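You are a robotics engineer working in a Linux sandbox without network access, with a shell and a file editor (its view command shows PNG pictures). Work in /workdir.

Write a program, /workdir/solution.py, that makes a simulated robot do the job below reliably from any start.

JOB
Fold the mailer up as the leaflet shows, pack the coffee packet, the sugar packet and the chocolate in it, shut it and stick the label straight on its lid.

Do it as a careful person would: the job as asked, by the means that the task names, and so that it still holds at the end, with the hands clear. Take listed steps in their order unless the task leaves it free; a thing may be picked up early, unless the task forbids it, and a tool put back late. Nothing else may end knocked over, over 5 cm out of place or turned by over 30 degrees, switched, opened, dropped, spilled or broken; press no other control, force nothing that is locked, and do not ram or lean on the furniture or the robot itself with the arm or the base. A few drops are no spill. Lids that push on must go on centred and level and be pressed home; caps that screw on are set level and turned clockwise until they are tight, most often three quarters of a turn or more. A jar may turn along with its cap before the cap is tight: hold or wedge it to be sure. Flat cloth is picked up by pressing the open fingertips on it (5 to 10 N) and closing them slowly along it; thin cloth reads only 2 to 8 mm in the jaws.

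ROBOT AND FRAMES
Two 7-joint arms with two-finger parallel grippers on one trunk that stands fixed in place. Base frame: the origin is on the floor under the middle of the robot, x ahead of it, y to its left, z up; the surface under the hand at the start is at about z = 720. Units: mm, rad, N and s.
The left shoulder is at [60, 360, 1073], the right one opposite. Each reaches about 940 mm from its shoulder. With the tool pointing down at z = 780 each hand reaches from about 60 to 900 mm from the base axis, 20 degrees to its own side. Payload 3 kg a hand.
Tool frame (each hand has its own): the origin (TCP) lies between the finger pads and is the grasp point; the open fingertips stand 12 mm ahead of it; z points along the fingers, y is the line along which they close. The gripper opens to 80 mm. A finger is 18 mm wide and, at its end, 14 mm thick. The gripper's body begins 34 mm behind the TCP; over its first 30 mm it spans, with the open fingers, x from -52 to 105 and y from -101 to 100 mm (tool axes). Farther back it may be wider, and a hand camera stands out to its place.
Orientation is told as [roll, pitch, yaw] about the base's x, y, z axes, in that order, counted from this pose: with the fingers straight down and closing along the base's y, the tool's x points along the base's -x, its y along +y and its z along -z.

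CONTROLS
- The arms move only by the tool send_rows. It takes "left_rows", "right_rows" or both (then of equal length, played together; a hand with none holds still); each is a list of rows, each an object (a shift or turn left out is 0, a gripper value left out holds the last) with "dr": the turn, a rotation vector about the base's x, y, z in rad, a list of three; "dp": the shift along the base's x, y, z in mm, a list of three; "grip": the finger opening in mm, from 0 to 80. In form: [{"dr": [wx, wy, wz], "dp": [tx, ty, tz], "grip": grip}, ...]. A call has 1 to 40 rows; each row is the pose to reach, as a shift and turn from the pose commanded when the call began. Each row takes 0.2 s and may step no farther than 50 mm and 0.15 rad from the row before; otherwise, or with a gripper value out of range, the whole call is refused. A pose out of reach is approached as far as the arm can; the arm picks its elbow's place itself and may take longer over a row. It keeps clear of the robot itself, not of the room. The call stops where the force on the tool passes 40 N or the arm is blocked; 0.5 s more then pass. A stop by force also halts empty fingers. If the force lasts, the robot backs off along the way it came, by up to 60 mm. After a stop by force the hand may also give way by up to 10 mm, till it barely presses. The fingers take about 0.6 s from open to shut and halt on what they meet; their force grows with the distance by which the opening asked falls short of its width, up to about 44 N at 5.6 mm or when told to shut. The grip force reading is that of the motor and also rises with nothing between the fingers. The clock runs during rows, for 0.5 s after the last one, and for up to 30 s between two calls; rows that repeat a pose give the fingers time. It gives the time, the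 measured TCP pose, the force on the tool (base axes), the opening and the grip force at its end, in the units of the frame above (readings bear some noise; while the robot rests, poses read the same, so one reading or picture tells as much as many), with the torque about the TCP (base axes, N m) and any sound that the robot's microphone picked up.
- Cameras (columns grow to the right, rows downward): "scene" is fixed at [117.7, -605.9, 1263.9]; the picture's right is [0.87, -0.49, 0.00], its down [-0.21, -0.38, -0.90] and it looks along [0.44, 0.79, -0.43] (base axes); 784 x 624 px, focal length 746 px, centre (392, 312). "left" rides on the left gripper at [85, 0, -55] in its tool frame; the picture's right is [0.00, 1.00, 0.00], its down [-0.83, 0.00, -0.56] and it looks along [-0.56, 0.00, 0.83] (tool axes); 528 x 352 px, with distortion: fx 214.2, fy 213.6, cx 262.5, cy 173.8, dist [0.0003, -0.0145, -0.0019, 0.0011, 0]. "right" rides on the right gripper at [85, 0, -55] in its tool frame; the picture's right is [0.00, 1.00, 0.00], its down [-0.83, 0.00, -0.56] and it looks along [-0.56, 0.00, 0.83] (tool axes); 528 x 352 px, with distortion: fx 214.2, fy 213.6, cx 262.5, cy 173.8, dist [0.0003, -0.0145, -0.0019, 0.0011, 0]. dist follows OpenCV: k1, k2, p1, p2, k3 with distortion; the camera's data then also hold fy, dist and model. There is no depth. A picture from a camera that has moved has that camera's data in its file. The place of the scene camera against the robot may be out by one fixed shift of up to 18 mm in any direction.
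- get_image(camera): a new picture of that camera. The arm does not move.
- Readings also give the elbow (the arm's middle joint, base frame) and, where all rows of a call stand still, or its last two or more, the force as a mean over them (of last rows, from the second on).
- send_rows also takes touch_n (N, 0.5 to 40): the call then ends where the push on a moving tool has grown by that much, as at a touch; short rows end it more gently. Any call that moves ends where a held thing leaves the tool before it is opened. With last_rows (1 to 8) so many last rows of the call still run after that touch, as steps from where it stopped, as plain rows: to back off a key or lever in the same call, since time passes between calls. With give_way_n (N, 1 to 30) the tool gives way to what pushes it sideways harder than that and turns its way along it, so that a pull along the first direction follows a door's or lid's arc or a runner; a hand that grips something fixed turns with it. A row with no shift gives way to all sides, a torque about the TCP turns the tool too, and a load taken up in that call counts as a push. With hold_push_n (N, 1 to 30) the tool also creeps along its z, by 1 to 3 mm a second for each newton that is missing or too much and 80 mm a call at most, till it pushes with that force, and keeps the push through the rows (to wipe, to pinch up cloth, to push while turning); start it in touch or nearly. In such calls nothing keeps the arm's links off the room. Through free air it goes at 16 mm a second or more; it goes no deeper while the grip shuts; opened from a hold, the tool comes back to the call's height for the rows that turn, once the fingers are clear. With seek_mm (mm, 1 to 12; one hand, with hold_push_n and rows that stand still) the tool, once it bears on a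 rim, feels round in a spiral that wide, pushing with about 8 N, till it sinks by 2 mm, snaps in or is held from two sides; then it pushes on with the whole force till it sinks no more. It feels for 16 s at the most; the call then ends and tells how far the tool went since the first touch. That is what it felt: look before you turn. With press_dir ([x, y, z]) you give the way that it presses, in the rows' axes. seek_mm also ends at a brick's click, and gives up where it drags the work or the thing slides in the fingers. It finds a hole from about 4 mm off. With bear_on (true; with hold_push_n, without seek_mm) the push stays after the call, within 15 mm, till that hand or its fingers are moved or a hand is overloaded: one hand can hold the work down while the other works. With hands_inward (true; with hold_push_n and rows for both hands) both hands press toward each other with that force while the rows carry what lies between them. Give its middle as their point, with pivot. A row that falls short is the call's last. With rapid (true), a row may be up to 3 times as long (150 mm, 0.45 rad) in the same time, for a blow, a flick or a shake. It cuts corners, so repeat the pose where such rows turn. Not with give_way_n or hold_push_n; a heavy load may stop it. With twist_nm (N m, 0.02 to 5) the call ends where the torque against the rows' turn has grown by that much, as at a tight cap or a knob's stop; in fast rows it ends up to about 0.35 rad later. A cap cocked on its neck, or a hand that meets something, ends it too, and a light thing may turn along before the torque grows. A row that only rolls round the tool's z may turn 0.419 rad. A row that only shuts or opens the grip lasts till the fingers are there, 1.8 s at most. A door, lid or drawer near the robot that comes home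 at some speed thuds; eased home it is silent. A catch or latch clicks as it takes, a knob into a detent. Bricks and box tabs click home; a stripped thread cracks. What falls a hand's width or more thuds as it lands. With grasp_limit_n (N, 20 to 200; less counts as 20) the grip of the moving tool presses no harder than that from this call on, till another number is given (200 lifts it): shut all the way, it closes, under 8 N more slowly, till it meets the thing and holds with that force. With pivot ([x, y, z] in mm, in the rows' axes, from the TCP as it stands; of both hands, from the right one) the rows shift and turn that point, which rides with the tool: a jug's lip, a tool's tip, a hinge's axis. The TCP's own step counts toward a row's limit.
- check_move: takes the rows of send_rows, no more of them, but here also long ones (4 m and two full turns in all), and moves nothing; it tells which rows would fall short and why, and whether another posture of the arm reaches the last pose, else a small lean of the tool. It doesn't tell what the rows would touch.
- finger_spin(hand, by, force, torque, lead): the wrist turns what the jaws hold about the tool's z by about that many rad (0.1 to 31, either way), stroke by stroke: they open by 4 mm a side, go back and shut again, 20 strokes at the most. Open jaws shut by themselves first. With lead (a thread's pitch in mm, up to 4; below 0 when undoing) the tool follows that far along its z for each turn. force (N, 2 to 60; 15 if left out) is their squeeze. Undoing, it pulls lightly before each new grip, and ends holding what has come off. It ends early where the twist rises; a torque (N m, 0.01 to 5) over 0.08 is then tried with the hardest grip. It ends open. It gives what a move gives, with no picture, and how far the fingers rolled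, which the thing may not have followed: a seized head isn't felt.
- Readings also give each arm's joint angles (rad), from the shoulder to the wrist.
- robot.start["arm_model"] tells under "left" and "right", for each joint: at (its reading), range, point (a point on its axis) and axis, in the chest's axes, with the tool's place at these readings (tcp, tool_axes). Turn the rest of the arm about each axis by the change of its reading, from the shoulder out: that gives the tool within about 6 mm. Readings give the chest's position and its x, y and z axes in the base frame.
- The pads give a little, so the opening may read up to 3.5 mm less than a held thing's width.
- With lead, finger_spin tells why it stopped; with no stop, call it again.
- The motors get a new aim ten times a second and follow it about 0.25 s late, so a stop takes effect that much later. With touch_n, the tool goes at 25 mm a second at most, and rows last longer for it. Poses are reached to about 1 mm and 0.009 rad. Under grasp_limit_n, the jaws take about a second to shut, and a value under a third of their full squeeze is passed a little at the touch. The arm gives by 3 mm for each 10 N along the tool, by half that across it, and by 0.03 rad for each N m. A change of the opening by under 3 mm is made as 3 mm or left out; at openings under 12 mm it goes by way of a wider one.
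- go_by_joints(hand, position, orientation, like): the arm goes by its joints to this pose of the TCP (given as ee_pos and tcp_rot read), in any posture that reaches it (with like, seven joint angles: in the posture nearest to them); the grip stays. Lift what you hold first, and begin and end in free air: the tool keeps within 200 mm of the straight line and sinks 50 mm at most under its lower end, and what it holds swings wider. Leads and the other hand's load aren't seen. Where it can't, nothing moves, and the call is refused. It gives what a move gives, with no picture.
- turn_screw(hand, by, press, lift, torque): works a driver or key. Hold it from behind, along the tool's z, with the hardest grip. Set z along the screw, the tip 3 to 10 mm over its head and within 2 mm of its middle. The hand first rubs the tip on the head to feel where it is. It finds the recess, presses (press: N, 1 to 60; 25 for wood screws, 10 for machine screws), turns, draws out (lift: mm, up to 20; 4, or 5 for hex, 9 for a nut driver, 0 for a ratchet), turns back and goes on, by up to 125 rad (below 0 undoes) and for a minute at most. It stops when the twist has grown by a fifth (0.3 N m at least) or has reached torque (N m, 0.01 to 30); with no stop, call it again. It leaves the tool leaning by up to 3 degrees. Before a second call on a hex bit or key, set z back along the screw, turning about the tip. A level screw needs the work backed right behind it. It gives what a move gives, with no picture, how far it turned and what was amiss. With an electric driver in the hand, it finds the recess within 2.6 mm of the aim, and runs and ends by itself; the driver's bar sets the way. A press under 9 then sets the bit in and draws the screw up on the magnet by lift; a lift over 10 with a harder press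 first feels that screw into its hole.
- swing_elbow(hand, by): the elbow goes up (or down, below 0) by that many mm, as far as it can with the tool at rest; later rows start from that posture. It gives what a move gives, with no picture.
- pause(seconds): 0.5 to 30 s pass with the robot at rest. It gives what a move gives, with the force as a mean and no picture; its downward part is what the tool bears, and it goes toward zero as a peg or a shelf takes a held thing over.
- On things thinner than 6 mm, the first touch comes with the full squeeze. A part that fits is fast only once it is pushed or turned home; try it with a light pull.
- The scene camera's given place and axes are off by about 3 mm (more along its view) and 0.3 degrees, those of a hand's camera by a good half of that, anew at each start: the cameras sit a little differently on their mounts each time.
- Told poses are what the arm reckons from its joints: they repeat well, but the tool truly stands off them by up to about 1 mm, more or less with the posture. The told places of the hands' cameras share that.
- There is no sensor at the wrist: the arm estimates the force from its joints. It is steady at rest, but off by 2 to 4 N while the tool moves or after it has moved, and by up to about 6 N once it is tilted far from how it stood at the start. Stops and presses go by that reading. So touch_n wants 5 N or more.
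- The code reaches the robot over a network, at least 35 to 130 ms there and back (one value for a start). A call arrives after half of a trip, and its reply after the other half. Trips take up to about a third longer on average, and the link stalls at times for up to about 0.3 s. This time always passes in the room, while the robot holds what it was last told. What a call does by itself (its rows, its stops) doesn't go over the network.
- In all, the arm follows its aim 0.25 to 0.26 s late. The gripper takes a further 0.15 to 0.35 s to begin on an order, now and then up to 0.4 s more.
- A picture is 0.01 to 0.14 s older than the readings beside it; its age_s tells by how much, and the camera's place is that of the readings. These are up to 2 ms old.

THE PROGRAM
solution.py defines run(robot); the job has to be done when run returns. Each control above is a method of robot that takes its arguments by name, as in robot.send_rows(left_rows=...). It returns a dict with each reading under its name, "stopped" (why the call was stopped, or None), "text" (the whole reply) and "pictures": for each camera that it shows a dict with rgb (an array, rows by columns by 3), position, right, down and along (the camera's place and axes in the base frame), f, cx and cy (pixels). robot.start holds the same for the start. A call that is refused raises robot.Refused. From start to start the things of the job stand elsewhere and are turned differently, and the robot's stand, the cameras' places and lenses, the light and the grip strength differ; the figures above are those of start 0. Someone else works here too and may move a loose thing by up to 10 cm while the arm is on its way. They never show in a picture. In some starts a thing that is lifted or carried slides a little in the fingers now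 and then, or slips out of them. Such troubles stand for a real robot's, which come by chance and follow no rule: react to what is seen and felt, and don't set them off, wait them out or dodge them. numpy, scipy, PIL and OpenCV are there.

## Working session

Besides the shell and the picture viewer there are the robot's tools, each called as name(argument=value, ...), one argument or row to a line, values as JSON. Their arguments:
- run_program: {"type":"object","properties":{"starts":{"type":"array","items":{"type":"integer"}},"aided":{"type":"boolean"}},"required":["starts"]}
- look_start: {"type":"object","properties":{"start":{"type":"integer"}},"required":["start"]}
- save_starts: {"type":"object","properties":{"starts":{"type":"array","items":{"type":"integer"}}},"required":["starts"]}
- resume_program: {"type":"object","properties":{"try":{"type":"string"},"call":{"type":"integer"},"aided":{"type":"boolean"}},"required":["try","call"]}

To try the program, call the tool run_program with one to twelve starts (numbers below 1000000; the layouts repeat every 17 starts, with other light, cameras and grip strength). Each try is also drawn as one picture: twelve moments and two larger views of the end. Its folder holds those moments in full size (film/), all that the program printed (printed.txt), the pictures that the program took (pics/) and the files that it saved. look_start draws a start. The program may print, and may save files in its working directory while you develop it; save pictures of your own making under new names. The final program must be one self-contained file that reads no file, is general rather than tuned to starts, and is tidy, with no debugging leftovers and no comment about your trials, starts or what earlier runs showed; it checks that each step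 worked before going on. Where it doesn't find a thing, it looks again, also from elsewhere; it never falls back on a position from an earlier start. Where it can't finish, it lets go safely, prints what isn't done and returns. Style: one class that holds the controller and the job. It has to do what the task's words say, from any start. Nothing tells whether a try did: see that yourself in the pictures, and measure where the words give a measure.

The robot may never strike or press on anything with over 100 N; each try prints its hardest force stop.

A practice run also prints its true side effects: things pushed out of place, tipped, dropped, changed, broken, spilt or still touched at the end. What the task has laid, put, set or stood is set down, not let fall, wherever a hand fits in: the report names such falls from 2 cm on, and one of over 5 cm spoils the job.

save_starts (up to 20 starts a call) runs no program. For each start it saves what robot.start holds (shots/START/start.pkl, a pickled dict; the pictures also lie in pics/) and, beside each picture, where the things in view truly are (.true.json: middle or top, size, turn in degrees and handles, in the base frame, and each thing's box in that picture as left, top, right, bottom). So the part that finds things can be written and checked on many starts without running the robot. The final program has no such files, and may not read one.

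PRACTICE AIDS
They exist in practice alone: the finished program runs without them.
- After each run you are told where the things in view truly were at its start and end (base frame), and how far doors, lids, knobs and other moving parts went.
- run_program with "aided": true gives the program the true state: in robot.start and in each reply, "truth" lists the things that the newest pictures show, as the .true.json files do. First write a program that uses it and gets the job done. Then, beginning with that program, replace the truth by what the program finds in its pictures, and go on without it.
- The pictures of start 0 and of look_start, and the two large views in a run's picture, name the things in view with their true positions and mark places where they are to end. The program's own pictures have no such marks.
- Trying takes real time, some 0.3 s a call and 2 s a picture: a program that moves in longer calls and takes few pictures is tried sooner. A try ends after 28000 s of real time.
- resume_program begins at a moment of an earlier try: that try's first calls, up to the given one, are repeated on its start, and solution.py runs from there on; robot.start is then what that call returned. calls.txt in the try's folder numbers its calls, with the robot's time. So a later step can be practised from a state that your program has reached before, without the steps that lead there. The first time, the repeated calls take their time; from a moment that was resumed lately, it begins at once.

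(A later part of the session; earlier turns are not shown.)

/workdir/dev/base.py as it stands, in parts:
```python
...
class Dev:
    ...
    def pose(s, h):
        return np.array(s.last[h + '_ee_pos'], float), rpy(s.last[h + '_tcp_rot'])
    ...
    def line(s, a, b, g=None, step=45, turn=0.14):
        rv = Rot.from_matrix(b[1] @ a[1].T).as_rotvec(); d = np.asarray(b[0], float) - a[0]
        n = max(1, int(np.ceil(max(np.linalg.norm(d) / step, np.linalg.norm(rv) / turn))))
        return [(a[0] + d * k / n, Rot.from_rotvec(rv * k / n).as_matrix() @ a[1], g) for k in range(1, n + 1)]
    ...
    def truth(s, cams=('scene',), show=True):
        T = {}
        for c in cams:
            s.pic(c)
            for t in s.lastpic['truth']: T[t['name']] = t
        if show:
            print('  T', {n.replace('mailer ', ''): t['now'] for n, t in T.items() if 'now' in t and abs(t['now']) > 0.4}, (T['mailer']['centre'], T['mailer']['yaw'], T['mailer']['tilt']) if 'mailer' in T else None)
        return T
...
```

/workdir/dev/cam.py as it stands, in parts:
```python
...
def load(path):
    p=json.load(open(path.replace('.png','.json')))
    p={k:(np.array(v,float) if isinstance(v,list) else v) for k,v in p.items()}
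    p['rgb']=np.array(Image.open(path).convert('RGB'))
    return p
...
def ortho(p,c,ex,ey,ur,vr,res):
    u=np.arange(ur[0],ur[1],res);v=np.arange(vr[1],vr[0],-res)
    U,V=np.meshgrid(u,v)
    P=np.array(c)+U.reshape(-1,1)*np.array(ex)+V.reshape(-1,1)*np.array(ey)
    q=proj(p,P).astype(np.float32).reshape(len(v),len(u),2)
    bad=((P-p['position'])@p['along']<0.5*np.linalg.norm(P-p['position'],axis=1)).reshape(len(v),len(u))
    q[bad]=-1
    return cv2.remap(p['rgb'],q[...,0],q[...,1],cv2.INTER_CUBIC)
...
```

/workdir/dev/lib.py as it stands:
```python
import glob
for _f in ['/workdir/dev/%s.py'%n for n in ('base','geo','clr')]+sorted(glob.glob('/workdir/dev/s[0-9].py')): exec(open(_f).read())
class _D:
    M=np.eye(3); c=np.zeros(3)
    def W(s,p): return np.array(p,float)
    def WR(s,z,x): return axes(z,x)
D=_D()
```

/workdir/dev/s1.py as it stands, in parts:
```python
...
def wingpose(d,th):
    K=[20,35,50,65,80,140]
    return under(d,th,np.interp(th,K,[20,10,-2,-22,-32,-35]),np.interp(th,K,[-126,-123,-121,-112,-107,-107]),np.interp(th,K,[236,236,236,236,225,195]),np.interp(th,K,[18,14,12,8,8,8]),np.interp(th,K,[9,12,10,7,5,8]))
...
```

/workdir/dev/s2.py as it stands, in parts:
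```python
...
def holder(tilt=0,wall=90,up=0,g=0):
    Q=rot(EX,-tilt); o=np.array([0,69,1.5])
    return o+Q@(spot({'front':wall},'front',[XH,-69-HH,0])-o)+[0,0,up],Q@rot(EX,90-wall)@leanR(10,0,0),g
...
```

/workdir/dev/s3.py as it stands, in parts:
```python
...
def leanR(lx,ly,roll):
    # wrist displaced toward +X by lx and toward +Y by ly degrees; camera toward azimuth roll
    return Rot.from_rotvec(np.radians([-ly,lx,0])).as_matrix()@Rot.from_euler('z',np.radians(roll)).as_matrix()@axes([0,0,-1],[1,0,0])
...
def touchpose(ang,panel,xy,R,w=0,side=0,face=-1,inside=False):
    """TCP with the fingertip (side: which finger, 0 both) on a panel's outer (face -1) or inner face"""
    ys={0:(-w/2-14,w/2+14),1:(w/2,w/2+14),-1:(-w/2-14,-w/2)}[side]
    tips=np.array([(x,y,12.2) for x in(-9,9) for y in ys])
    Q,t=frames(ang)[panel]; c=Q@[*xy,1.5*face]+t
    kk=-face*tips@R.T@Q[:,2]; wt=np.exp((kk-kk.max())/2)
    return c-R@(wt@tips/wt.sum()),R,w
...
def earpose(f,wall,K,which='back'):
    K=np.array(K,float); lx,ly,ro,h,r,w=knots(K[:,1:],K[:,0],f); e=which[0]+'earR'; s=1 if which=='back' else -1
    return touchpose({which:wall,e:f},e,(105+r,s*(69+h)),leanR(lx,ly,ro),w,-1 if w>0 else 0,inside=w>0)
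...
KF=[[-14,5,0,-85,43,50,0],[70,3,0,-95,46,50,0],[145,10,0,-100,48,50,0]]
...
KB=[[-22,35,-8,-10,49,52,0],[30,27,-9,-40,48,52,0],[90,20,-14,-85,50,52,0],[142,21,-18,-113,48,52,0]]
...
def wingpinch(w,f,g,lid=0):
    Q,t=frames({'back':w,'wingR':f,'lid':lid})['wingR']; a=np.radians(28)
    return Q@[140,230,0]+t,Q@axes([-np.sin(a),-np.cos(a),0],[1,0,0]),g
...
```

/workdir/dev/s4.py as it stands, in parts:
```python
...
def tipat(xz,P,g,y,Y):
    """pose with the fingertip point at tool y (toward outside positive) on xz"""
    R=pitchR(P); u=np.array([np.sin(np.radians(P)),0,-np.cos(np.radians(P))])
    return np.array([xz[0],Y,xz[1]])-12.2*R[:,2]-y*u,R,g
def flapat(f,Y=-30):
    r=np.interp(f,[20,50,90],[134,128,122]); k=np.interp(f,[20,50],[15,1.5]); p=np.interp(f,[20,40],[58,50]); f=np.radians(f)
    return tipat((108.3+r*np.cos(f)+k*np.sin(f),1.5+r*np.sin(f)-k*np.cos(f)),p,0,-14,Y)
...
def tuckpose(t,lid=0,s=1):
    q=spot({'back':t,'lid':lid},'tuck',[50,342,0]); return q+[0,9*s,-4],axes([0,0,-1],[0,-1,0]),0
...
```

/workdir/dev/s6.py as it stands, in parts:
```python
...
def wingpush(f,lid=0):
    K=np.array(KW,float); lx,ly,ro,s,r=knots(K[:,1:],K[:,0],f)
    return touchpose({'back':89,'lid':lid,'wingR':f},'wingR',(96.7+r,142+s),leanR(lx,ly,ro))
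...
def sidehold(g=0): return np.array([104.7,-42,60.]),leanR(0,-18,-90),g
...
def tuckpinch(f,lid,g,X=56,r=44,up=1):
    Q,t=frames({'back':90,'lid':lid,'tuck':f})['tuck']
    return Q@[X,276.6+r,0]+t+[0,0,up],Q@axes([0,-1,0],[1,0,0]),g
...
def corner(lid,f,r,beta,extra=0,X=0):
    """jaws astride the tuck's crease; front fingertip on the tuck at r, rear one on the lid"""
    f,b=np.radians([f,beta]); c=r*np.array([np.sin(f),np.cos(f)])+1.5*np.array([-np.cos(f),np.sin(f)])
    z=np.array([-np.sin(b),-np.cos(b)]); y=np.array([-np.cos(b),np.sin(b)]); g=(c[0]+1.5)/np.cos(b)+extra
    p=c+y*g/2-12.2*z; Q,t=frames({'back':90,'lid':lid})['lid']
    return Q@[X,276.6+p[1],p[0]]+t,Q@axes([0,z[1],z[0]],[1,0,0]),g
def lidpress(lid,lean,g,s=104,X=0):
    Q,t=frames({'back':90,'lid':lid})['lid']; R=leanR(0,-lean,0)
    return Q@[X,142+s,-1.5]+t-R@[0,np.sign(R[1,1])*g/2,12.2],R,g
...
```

View /workdir/start0/pics/000_scene.png

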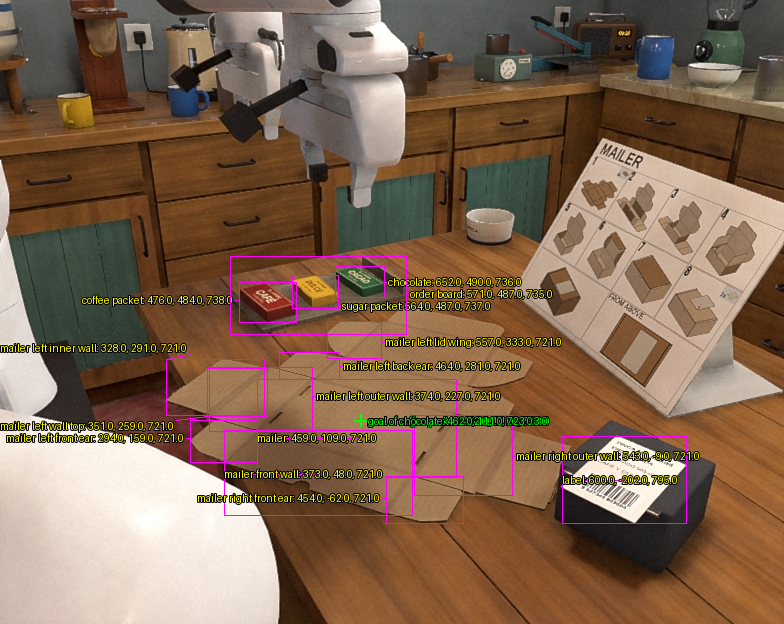

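View /workdir/view/lay.png

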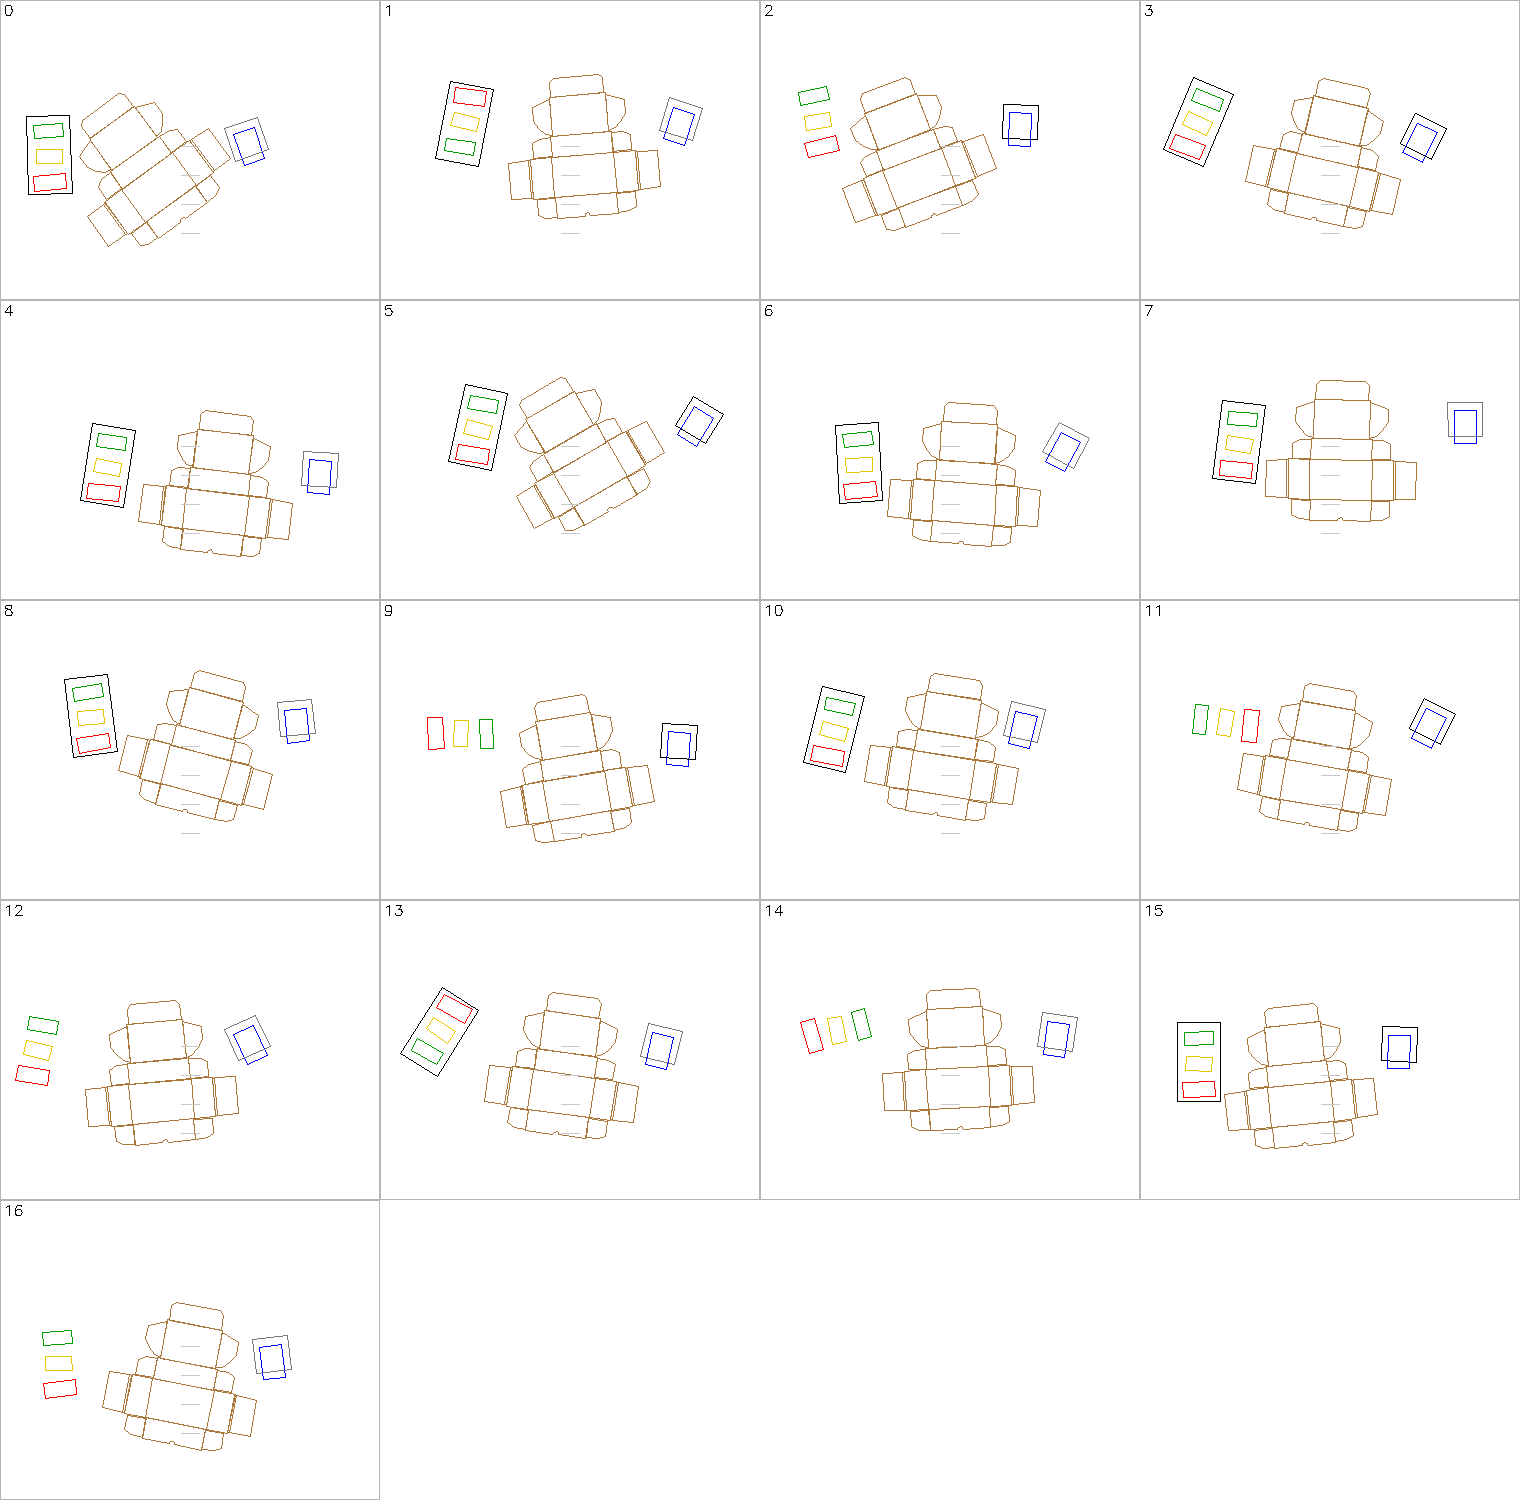

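```bash
mkdir -p /workdir/fin && cd /workdir/fin && cat > a_geo.py <<'EOF'
"""Fold a roll-end mailer, pack three packets in it, shut it and label its lid.

Units are mm, N and degrees. The mailer frame lies on the table under the middle of the
mailer's base, with X to its right and Y toward its lid. A tool pose is (position, axes,
opening). Poses at the mailer are written for its right side; the left hand mirrors them.
"""
import cv2
import numpy as np
from scipy.spatial.transform import Rotation

TABLE = 720.0
HANDS = ('left', 'right')
OTHER = {'left': 'right', 'right': 'left'}
SIDE = {'left': -1, 'right': 1}
X, Y, Z = np.eye(3)
DOWN = np.diag([-1.0, 1.0, -1.0])
TIP = 12.2  # from the TCP to the fingertips
HAND_PARTS = (((-32, 32), (-102, 102), (-100, -34)),  # body
              ((-55, -32), (-20, 20), (-82, -46)),  # plug
              ((75, 116), (-17, 17), (-82, -48)),  # camera
              ((-44, 44), (-44, 44), (-160, -100)),  # flange
              ((-54, 54), (-54, 54), (-265, -160)))  # wrist


# ---------------------------------------------------------------- geometry

def unit(vector):
    return np.asarray(vector, float) / np.linalg.norm(vector)


def sin(degrees):
    return np.sin(np.radians(degrees))


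def cos(degrees):
    return np.cos(np.radians(degrees))


def turn(rotation_vector):
    return Rotation.from_rotvec(np.radians(rotation_vector)).as_matrix()


def wrapped(degrees, period=360):
    return (degrees + period / 2) % period - period / 2


def blend(table, key):
    """Interpolate the other columns of a table at a value of its first."""
    keys, *columns = np.array(table, float).T
    return [np.interp(key, keys, column) for column in columns]


def on_table(place):
    """Axes and origin of the frame that lies at (x, y, yaw) on the table."""
    return turn(place[2] * Z), np.array([place[0], place[1], TABLE])


def placed(points, frame):
    return np.asarray(points, float) @ frame[0].T + frame[1]


def along_outline(polygon, spacing):
    """Points spread along a counter-clockwise polygon, and the outward normals at them."""
    points, normals = [], []
    for a, b in zip(polygon, np.roll(polygon, -1, 0)):
        count = max(1, round(np.linalg.norm(b - a) / spacing))
        points += [(*a + (b - a) * (k + 0.5) / count, 0) for k in range(count)]
        normals += [np.cross(unit([*b - a, 0]), Z)] * count
    return np.array(points), np.array(normals)


def box_points(spans, spacing=25):
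    axes = [np.linspace(low, high, int((high - low) / spacing) + 2) for low, high in spans]
    return np.stack(np.meshgrid(*axes), -1).reshape(-1, 3)


def hand_boxes(opening):
    finger = (opening / 2, opening / 2 + 14)
    return HAND_PARTS + tuple(((-9, 9), span, (-34, TIP)) for span in (finger, (-finger[1], -finger[0])))


def hand_points(pose, spacing=25):
    points = np.vstack([box_points(box, spacing) for box in hand_boxes(pose[2])])
    return points @ pose[1].T + pose[0]


# ---------------------------------------------------------------- the mailer

def blank_panels():
    """name -> (parent, point on the crease, direction away from the crease, flat outline)."""
    middle = [('base', None, (0, 69), (0, -1), [(108.3, -69), (108.3, 69)]),
              ('front', 'base', (0, -69), (0, -1), [(6, -133), (10, -141.5), (105, -141.5), (105, -69)]),
              ('back', 'base', (0, 69), (0, 1), [(105, 69), (105, 142)]),
              ('lid', 'back', (0, 142), (0, 1), [(96.7, 142), (96.7, 276.6)]),
              ('tuck', 'lid', (0, 276.6), (0, 1), [(91.5, 276.6), (91.5, 328), (78, 342)])]
    sides = [('front ear', 'front', [(105, -139), (145, -137), (169, -124), (169, -72), (105, -72)]),
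             ('back ear', 'back', [(105, 72), (169, 72), (169, 124), (145, 137), (105, 139)]),
             ('wing', 'lid', [(96.7, 145), (120, 152), (140, 171), (159, 200), (159, 246), (96.7, 269)]),
             ('outer wall', 'base', [(108.3, -69), (181.2, -69), (181.2, 69), (108.3, 69)]),
             ('wall top', 'outer wall', [(181.2, -65.5), (188.1, -65.5), (188.1, 65.5), (181.2, 65.5)]),
             ('inner wall', 'wall top', [(188.1, -65.5), (259, -63), (259, 63), (188.1, 65.5)])]
    panels = {name: (parent, (*crease, 0), (*away, 0), np.array(half + [(-x, y) for x, y in half[::-1]]))
              for name, parent, crease, away, half in middle}
    for hand, side in SIDE.items():
        for name, parent, outline in sides:
            panels[f'{hand} {name}'] = (parent if parent in panels else f'{hand} {parent}',
                                        (side * outline[0][0], 0, 0), (side, 0, 0),
                                        np.array(outline)[::side] * (side, 1))
    return panels


PANELS = blank_panels()


def panel_frames(shape):
    """name -> frame that takes a panel from the flat blank into the mailer frame.

    A shape gives the angles of the creases; that of the base is its tilt about the back crease,
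    and 'lift' is how far that crease is off the table."""
    frames = {None: (np.eye(3), (1.5 + shape.get('lift', 0)) * Z)}
    for name, (parent, crease, away, _) in PANELS.items():
        fold = turn(np.cross(away, Z) * shape.get(name, 0))
        frames[name] = frames[parent][0] @ fold, placed(crease - fold @ crease, frames[parent])
    del frames[None]
    return frames


def spot(shape, panel, point):
    return placed(point, panel_frames(shape)[panel])


def outline_points(shape, spacing=20):
    return np.vstack([placed(along_outline(PANELS[name][3], spacing)[0], frame)
                      for name, frame in panel_frames(shape).items()])


# ---------------------------------------------------------------- tool poses

def pointing(fingers, camera):
    """Tool axes with the fingers along one direction and the camera toward another."""
    z = unit(fingers)
    x = unit(camera - z * np.dot(camera, z))
    return np.c_[x, np.cross(z, x), z]


def leaning(right=0, back=0, camera=0):
    """Tool axes with the wrist leaning toward X and Y, and the camera at an angle from X."""
    return turn((-back, right, 0)) @ turn(camera * Z) @ pointing(-Z, X)


def upright(x, y, z, camera=0, opening=80):
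    return np.array([x, y, z], float), leaning(camera=camera), opening


def shifted(pose, *offset):
    return pose[0] + offset, pose[1], pose[2]


def backed(pose, distance):
    return shifted(pose, *-distance * pose[1][:, 2])


def opened(pose, opening):
    return pose[0], pose[1], opening


def mirrored(pose, hand):
    side = SIDE[hand]
    return pose[0] * (side, 1, 1), pose[1] * [[side], [1], [1]] * (1, side, 1), pose[2]


def sweep(pose_at, start, end, step=9):
    return [pose_at(value) for value in np.linspace(start, end, int(abs(end - start) / step) + 2)]


def touching(shape, panel, point, axes, opening=0):
    """The pose whose leading fingertip corner lies on the outer face of a panel."""
    frame = panel_frames(shape)[panel]
    reach = opening / 2 + 14
    corners = np.array([(x, y, TIP) for x in (-9, 9) for y in (-reach, reach)]) @ axes.T
    lead = corners @ frame[0][:, 2]
    weights = np.exp((lead - lead.max()) / 2)
    return placed((*point, -1.5), frame) - weights @ corners / weights.sum(), axes, opening


def under_wing(back):
    """Shut fingers behind the wing, lifting lid and back wall to an angle."""
    pitch, x, y, wing, lid = blend([(20, 20, 126, 236, 18, 9), (35, 10, 123, 236, 14, 12),
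                                    (50, -2, 121, 236, 12, 10), (65, -22, 112, 236, 8, 7),
                                    (80, -32, 107, 225, 8, 5), (140, -35, 107, 195, 8, 8)], back)
    frames = panel_frames({'back': back, 'lid': lid, 'right wing': wing})
    axes = frames['lid'][0] @ pointing((-cos(pitch), 0, -sin(pitch)), Z)
    return placed((x, y, -1.5), frames['right wing']) - axes @ (9, 0, 12), axes, 0


def behind_back_wall(back):
    return touching({'back': back}, 'back', (20, 124), leaning(0, 18, 90), 60)


def before_lid(angle):
    """Shut fingers on the lid's inner face, pushing it over backward."""
    return upright(20, 69 + 250 * cos(angle) - 10.5 * sin(angle), 13.5 + 250 * sin(angle) + 2 * cos(angle), -90, 0)


def on_front_wall(tilt=0, wall=90, lift=0, opening=0):
    """Jaws on the top of the front wall."""
    frame = panel_frames({'base': tilt, 'front': wall, 'lift': lift})['front']
    return placed((75, -123, 0), frame), turn((90 - wall - tilt) * X) @ leaning(10), opening


def on_side_wall(opening=0):
    return np.array([104.7, -42, 60]), leaning(0, -18, -90), opening


def on_wing(back, wing, opening=5):
    frame = panel_frames({'back': back, 'right wing': wing})['right wing']
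    return placed((140, 230, 0), frame), frame[0] @ pointing((-sin(28), -cos(28), 0), X), opening


def behind_back_ear(ear, back):
    *lean, height, wall = blend([(-22, 35, -8, -10, 49, back), (30, 27, -9, -40, 48, 88), (90, 20, -14, -85, 50, 82),
                                 (125, 20.7, -16.7, -104, 48.7, 70), (142, 21, -18, -113, 48, 70)], ear)
    return touching({'back': wall, 'right back ear': ear}, 'right back ear', (157, 69 + height), leaning(*lean))


def behind_front_ear(ear):
    *lean, height = blend([(-14, 5, 0, -85, 43), (70, 3, 0, -95, 46), (145, 10, 0, -100, 48)], ear)
    return touching({'front': 90, 'right front ear': ear}, 'right front ear', (155, -69 - height), leaning(*lean))


def behind_wing(wing):
    *lean, height = blend([(-66, 14, 14, 20, 88), (-20, 18, 12, 0, 85), (40, 20, -6, -40, 85),
                           (90, 12, -16, -85, 85), (155, 0, -24, -90, 85)], wing)
    return touching({'back': 89, 'right wing': wing}, 'right wing', (148.7, 142 + height), leaning(*lean))


def from_side(x, z, pitch, opening, across, y=-25):
    """Fingers pointing inward and down, with the tip's point `across` outward of their middle on (x, z)."""
    axes = pointing((-cos(pitch), 0, -sin(pitch)), -Y)
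    return np.array([x, y, z]) - TIP * axes[:, 2] - across * np.array([sin(pitch), 0, -cos(pitch)]), axes, opening


def under_flap(angle):
    """Shut fingers under the side flap, lifting it to an angle."""
    radius, depth, pitch = blend([(20, 134, 15, 58), (40, 130, 6, 50), (50, 128, 1.5, 50), (90, 122, 1.5, 50)], angle)
    return from_side(108.3 + radius * cos(angle) + depth * sin(angle),
                     1.5 + radius * sin(angle) - depth * cos(angle), pitch, 0, -14, -30)


def over_side_wall(angle):
    """One finger rolls the inner wall over the top while the other opens to stay outside."""
    opening = np.interp(angle, (10, 55), (0, 54))
    return from_side(105 - 42 * sin(angle) + 4 * cos(angle), 76 + 42 * cos(angle) + 3 * sin(angle),
                     50, opening, -opening / 2)


def astride_side_wall(x, z, pitch, gap, opening=None):
    """Jaws `gap` apart astride the rolled wall, the outer fingertip on (x, z)."""
    return opened(from_side(x, z, pitch, gap, gap / 2), gap if opening is None else opening)


def behind_tuck(back):
    """Shut fingers behind the top of the upright lid."""
    return upright(*spot({'back': back}, 'tuck', (50, 342, 0)) + (0, 9, -4), -90, 0)


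def on_tuck(tuck, lid, opening=0):
    frame = panel_frames({'back': 90, 'lid': lid, 'tuck': tuck})['tuck']
    return placed((56, 320.6, 0), frame) + Z, frame[0] @ pointing(-Y, X), opening


def astride_tuck(lid, tuck, radius, slant, slack=0):
    """Jaws astride the tuck's crease: one fingertip on the tuck, the other on the lid."""
    contact = radius * np.array([0, cos(tuck), sin(tuck)]) + 1.5 * np.array([0, sin(tuck), -cos(tuck)])
    fingers, across = -np.array([0, cos(slant), sin(slant)]), np.array([0, sin(slant), -cos(slant)])
    opening = (contact[2] + 1.5) / cos(slant) + slack
    frame = panel_frames({'back': 90, 'lid': lid})['lid']
    position = contact + across * opening / 2 - TIP * fingers + 276.6 * Y
    return placed(position, frame), frame[0] @ pointing(fingers, X), opening


def on_lid(lid, lean=0, opening=80):
    """The rear finger presses on the lid."""
    axes = leaning(0, -lean)
    point = spot({'back': 90, 'lid': lid}, 'lid', (0, 246, -1.5))
    return point - axes @ (0, -opening / 2, TIP), axes, opening


VIEW = np.array([215.0, -10, 290]), leaning(18), 80
EOF
cat > /tmp/chk.py <<'EOF'
exec(open('/workdir/dev/lib.py').read())
import runpy
N=runpy.run_path('/workdir/fin/a_geo.py')
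def cmp(t,a,b): print(t,'%.2f %.3f %.1f'%(np.abs(a[0]-b[0]).max(),np.abs(a[1]-b[1]).max(),a[2]-b[2]),end=' | ')
for th in (20,45,137): cmp('wing',N['mirrored'](N['under_wing'](th),'left'),wingpose(D,th))
cmp('bw',N['behind_back_wall'](140),touchpose({'back':140},'back',(20,124),leanR(0,18,90),60))
cmp('hold',N['on_front_wall'](30,60,4),holder(30,60,4))
cmp('wp',N['on_wing'](80,-50),wingpinch(80,-50,5))
for f in (-24,35,110,145): cmp('be',N['behind_back_ear'](f,75),earpose(f,np.interp(f,[-22,40,90,125],[75,88,82,70]),KB))
cmp('fe',N['behind_front_ear'](50),earpose(50,90,KF,'front'))
for f in (-64,60): cmp('w',N['behind_wing'](f),wingpush(f))
for f in (24,45,90): cmp('flap',N['under_flap'](f),flapat(f))
cmp('tp',N['behind_tuck'](70),tuckpose(70)); cmp('tpin',N['on_tuck'](60,-5),tuckpinch(60,-5,0))
cmp('corner',N['astride_tuck'](20,100,40,-30,5),corner(20,100,40,-30,5)); cmp('lp',N['on_lid'](70,10,60),lidpress(70,10,60))
cmp('sw',N['on_side_wall'](),sidehold()); cmp('ast',N['astride_side_wall'](110,36,92,28),tipat((110,36),92,28,14,-25))
for n,p in N['PANELS'].items():
    q=p[3]; assert (q[:,0]*np.roll(q[:,1],-1)-q[:,1]*np.roll(q[:,0],-1)).sum()>0,n
EOF
python /tmp/chk.py; cd /workdir; python - <<'EOF'
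import json,glob
for s in range(17):
    p=json.load(open(f'shots/{s}/pics/000_scene.json')); print(s,[round(v) for v in p['position']],round(p['f']),end='; ')
print(); print(open('runs/074_start7/printed.txt').read()[-600:]); import os; print(os.listdir('runs/074_start7'))
EOF
```

```text
wing 0.00 0.000 0.0 | wing 0.00 0.000 0.0 | wing 0.00 0.000 0.0 | bw 0.00 0.000 0.0 | hold 0.00 0.000 0.0 | wp 0.00 0.000 0.0 | be 0.00 0.000 0.0 | be 0.42 0.000 0.0 | be 0.03 0.001 0.0 | be 0.00 0.000 0.0 | fe 0.00 0.000 0.0 | w 1.72 0.000 0.0 | w 0.00 0.000 0.0 | flap 0.00 0.000 0.0 | flap 0.00 0.000 0.0 | flap 0.00 0.000 0.0 | tp 0.00 0.000 0.0 | tpin 0.00 0.000 0.0 | corner 0.00 0.000 0.0 | lp 0.00 0.000 0.0 | sw 0.00 0.000 0.0 | ast 0.00 0.000 0.0 | 0 [118, -606, 1264] 746; 1 [85, -724, 1092] 694; 2 [-21, 1204, 1078] 857; 3 [40, 837, 1036] 741; 4 [177, -838, 1250] 704; 5 [350, 1143, 1243] 857; 6 [306, -860, 1198] 755; 7 [210, -866, 1272] 747; 8 [292, 813, 1062] 691; 9 [76, -712, 1192] 786; 10 [361, 905, 1139] 747; 11 [140, -735, 1108] 656; 12 [112, 942, 1135] 698; 13 [137, -702, 1114] 778; 14 [-140, 1121, 1141] 857; 15 [142, -617, 1244] 855; 16 [179, -718, 1163] 770; 
,  3.3, 87. ]), np.float64(-0.1), 2, [794.0, 819.0])
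open [ 18.3 -41.6 101.5] 14.4 [0.5 0.4 0. ] (array([18.9,  3.3, 87. ]), np.float64(-0.1), 1, [794.0, 819.0])
8 [ 19.6 -50.7 102. ] 14.4 [0.9 1.1 0.8] (array([18.8,  1.3, 85. ]), np.float64(-1.1), 11, [794.0, 816.0])
16 [ 18.4 -57.5 102.3] 14.4 [ 0.7 -0.8  0.9] (array([18.8,  0.3, 83. ]), np.float64(-1.1), 8, [794.0, 812.0])
30 [ 19.  -72.3 101.4] 14.4 [ 0.6 -0.5 -0.3] (array([18.7, -0.7, 74. ]), np.float64(-1.1), 2, [792.0, 796.0])
off [ 19.3 -95.6 176.4] 14.4 [-0.2  1.  -0.4] (array([18.7, -0.7, 74. ]), np.float64(-1.1), 2, [792.0, 796.0])

['film', 'calls.txt', 'solution.py', 'printed.txt', 'pics', 'film.png']
```

```bash
cd /workdir; cat > /tmp/edge.py <<'EOF'
import sys; sys.path.insert(0,'/workdir/dev'); import cam, numpy as np, cv2
ims=[]
for s in range(17):
    p=cam.load(f'/workdir/shots/{s}/pics/000_scene.png')
    im=cam.ortho(p,(600,0,720),(0,-1,0),(1,0,0),(-700,700),(-480,600),4).copy()
    for x in (200,300,400): v=int((600-(x-600))/4); cv2.line(im,(0,v),(25,v),(0,255,255)); cv2.line(im,(325,v),(350,v),(0,255,255))
    cv2.putText(im,str(s),(3,15),0,0.5,(255,255,0)); ims.append(im)
ims+=[ims[0]*0]*3
cv2.imwrite('/workdir/view/edges.png',np.vstack([np.hstack(ims[i:i+5]) for i in range(0,20,5)])[...,::-1])
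EOF
python /tmp/edge.py
```

```text
(no output)
```

View /workdir/view/edges.png

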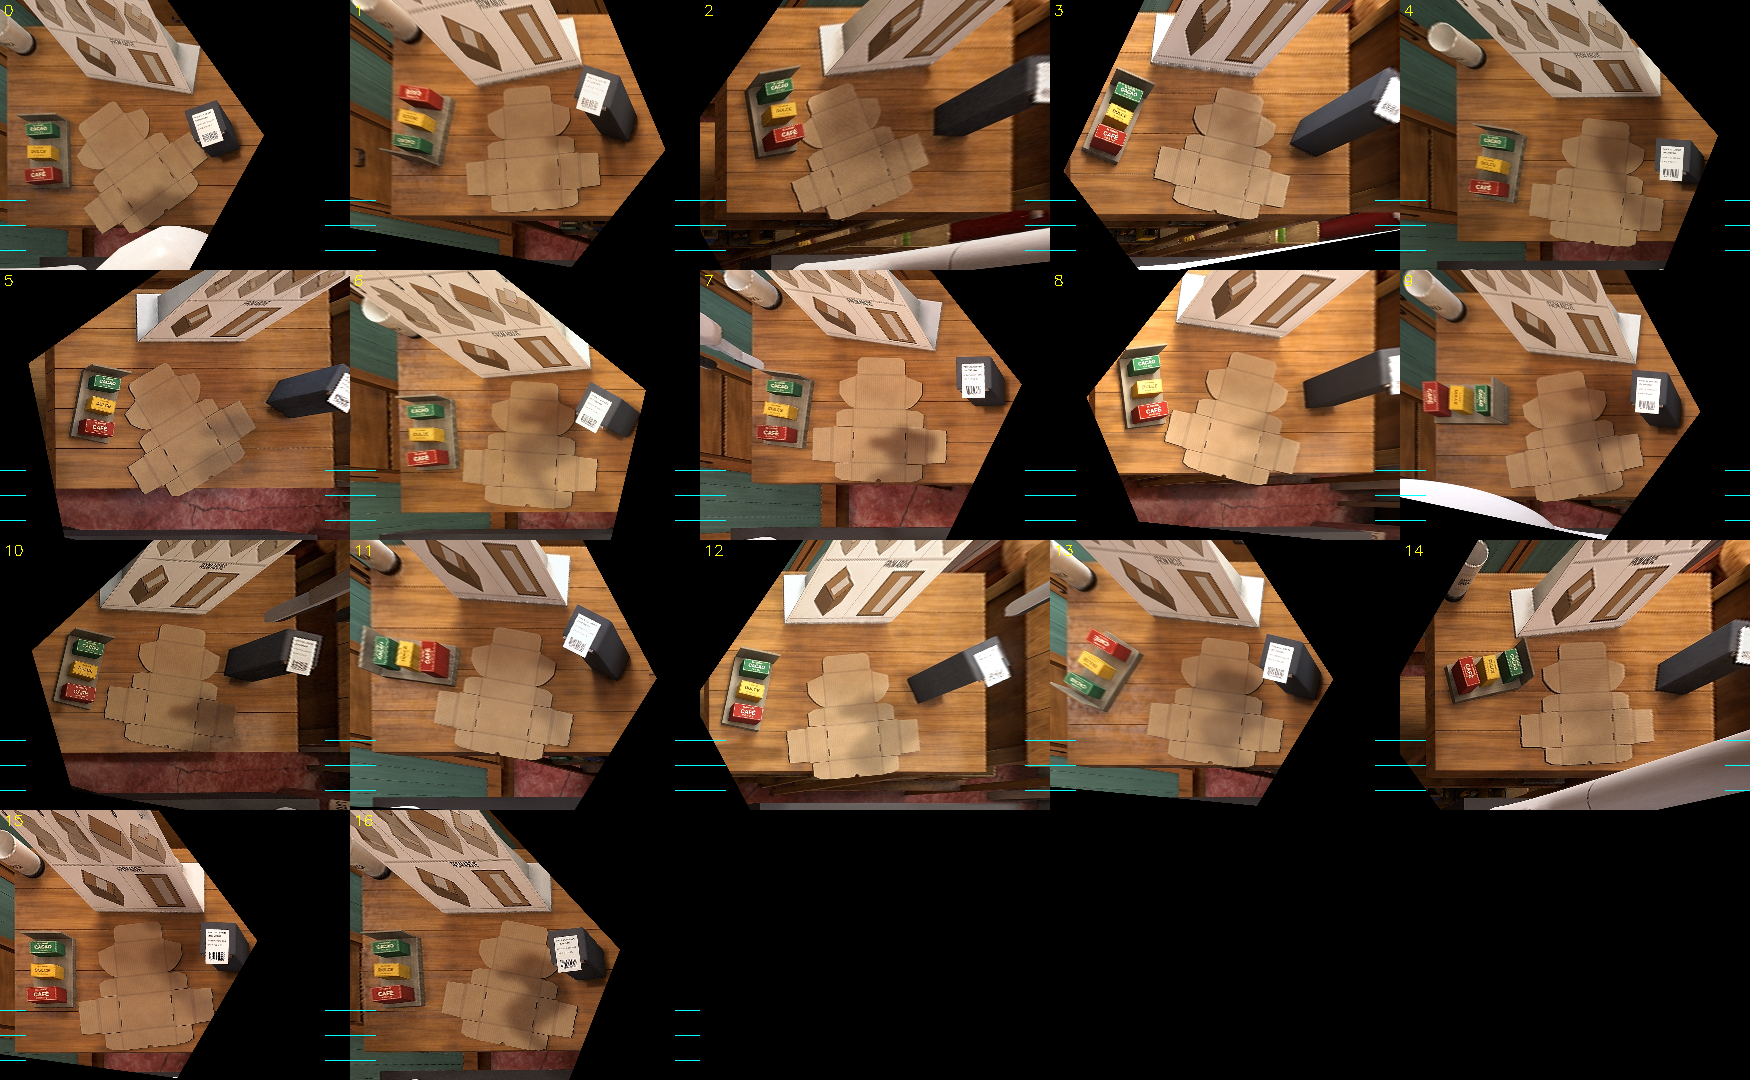

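```bash
cd /workdir; cat > /tmp/plan.py <<'EOF'
exec(open('/workdir/fin/a_geo.py').read())
import sys,pickle; sys.path.insert(0,'/workdir/dev'); import cam
np.set_printoptions(suppress=True,precision=0,linewidth=200)
EDGE=[270,336,348,340,236,324,232,340,370,328,352,352,272,296,284,236,236]
def obst(s):
    T=cam.truth(s); l=T['label']; P=[np.array(T[n]['centre'][:2]) for n in('coffee packet','sugar packet','chocolate')]
    d=P[2]-P[0]; c=np.array(l['centre'][:2])+turn(l['yaw']*Z)[:2,:2]@(0,14)
    return [((*c,l['yaw']),(120,145,76)),((*np.mean(P,0),np.degrees(np.arctan2(d[1],d[0]))),(280,150,30))],T['mailer']
def gap(points,place,O):
    W=placed(points,on_table(place)); g=[]
    for pl,size in O:
        R,t=on_table(pl); L=np.abs((W-t)@R)-np.array(size)*(.5,.5,1)
        g.append((np.linalg.norm(np.maximum(L,0),axis=1)+np.minimum(L.max(1),0)).min())
    return g
def cloud(poses,hand,shape=None):
    P=np.vstack([hand_points(mirrored(p,hand)) for p in poses]+([outline_points(shape)] if shape is not None else [])); return P[P[:,2]<110]
edge=np.vstack([cloud(sweep(under_wing,20,60)+[shifted(under_wing(20),60,0,10)],'left',{}),cloud([upright(238,10,14)],'right')])
def side(h):
    ears=[backed(behind_back_ear(-24,75),d) for d in (0,60)]+sweep(lambda f:behind_back_ear(f,75),-24,100,20)+sweep(behind_front_ear,-14,40,20)
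    wall=[under_flap(24),shifted(under_flap(35),70,0,25),under_flap(50)]
    sh={'front':90,'back':85,**{f'{k} {e}':88 for k in HANDS for e in('front ear','back ear')}}
    return cloud(ears,h,{'front':90,'back':70}),cloud(wall,h,sh)
if __name__=='__main__':
  for s in range(17):
    O,m=obst(s); x=EDGE[s]+91.5; ys=np.arange(-150,151,10); G=np.array([min(gap(edge,(x,y,-90),O)) for y in ys]); sc=np.minimum(G,30)-0.03*np.abs(ys-m['centre'][1]); k=sc.argmax()
    a=np.array([*m['centre'][:2],m['yaw']]); b=np.array([x,ys[k],-90]); fl=outline_points({})
    out='%2d edge x%d y%d(%d) gap %s sweep %s'%(s,x,ys[k],a[1],np.array(gap(edge,b,O)),np.min([gap(fl,a+(b-a)*t,O) for t in np.linspace(0,1,15)],0))
    for h in HANDS:
      for nm,C in zip(('ears','wall'),side(h)):
        C=C[::2]; best=max(((min(30,*gap(C,(xx,y,-90),O))-0.1*abs(xx-470)-0.05*abs(y)),xx,y) for xx in range(max(400,int(x)//10*10),500,10) for y in range(-150,151,15))
        out+=' | %s %s %d,%d %d'%(h[0],nm,best[1],best[2],min(gap(C,(best[1],best[2],-90),O)))
    print(out)
EOF
python /tmp/plan.py
```

```text
 0 edge x361 y80(109) gap [52. 22.] sweep [16. 36.] | l ears 430,30 30 | l wall 420,0 30 | r ears 400,-135 31 | r wall 430,15 30
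 1 edge x427 y-110(-48) gap [30. 30.] sweep [ 30. 100.] | l ears 470,-15 36 | l wall 470,0 61 | r ears 470,0 39 | r wall 470,0 64
 2 edge x439 y10(107) gap [32. 23.] sweep [22. 36.] | l ears 470,0 47 | l wall 470,0 66 | r ears 460,120 34 | r wall 470,0 66
 3 edge x431 y30(26) gap [34. 22.] sweep [ 71. 135.] | l ears 470,0 44 | l wall 470,0 38 | r ears 470,120 38 | r wall 470,0 38
 4 edge x327 y-90(-87) gap [21. 12.] sweep [51. 57.] | l ears 460,-105 19 | l wall 470,-60 6 | r ears 460,-60 16 | r wall 400,-60 26
 5 edge x415 y-150(-68) gap [40. 27.] sweep [40. 49.] | l ears 470,-60 34 | l wall 470,-15 30 | r ears 470,-15 30 | r wall 470,-15 30
 6 edge x323 y-90(-47) gap [57. 22.] sweep [57. 21.] | l ears 450,-75 29 | l wall 470,-45 6 | r ears 400,-45 12 | r wall 460,-60 29
 7 edge x431 y-150(-36) gap [64. 25.] sweep [96. 26.] | l ears 470,-75 33 | l wall 430,-30 29 | r ears 470,-45 39 | r wall 470,-45 39
 8 edge x461 y-110(-18) gap [34. 25.] sweep [35. 17.] | l ears 470,-60 30 | l wall 470,0 35 | r ears 470,0 33 | r wall 470,0 35
 9 edge x419 y-30(-23) gap [10.  8.] sweep [40. 63.] | l ears 420,0 37 | l wall 470,0 35 | r ears 470,45 30 | r wall 470,0 35
10 edge x443 y20(31) gap [41. 22.] sweep [34. 59.] | l ears 470,0 51 | l wall 470,15 31 | r ears 440,90 20 | r wall 470,0 62
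11 edge x443 y-80(56) gap [26. 22.] sweep [26. 23.] | l ears 450,0 32 | l wall 470,0 57 | r ears 470,30 35 | r wall 470,0 57
12 edge x363 y50(99) gap [31. 28.] sweep [ 31. 116.] | l ears 430,30 33 | l wall 430,0 33 | r ears 400,-135 31 | r wall 430,0 33
13 edge x387 y-20(31) gap [28. 33.] sweep [ 60. 136.] | l ears 450,15 32 | l wall 470,45 31 | r ears 470,105 32 | r wall 470,45 31
14 edge x375 y-30(-27) gap [87. 22.] sweep [ 49. 103.] | l ears 460,0 32 | l wall 470,0 63 | r ears 470,45 29 | r wall 470,0 63
15 edge x327 y50(102) gap [65. 22.] sweep [49. 14.] | l ears 420,15 32 | l wall 420,-30 29 | r ears 400,105 12 | r wall 420,0 38
16 edge x327 y-30(37) gap [32. 29.] sweep [32. 70.] | l ears 450,60 29 | l wall 400,-30 17 | r ears 470,105 7 | r wall 420,60 35
```

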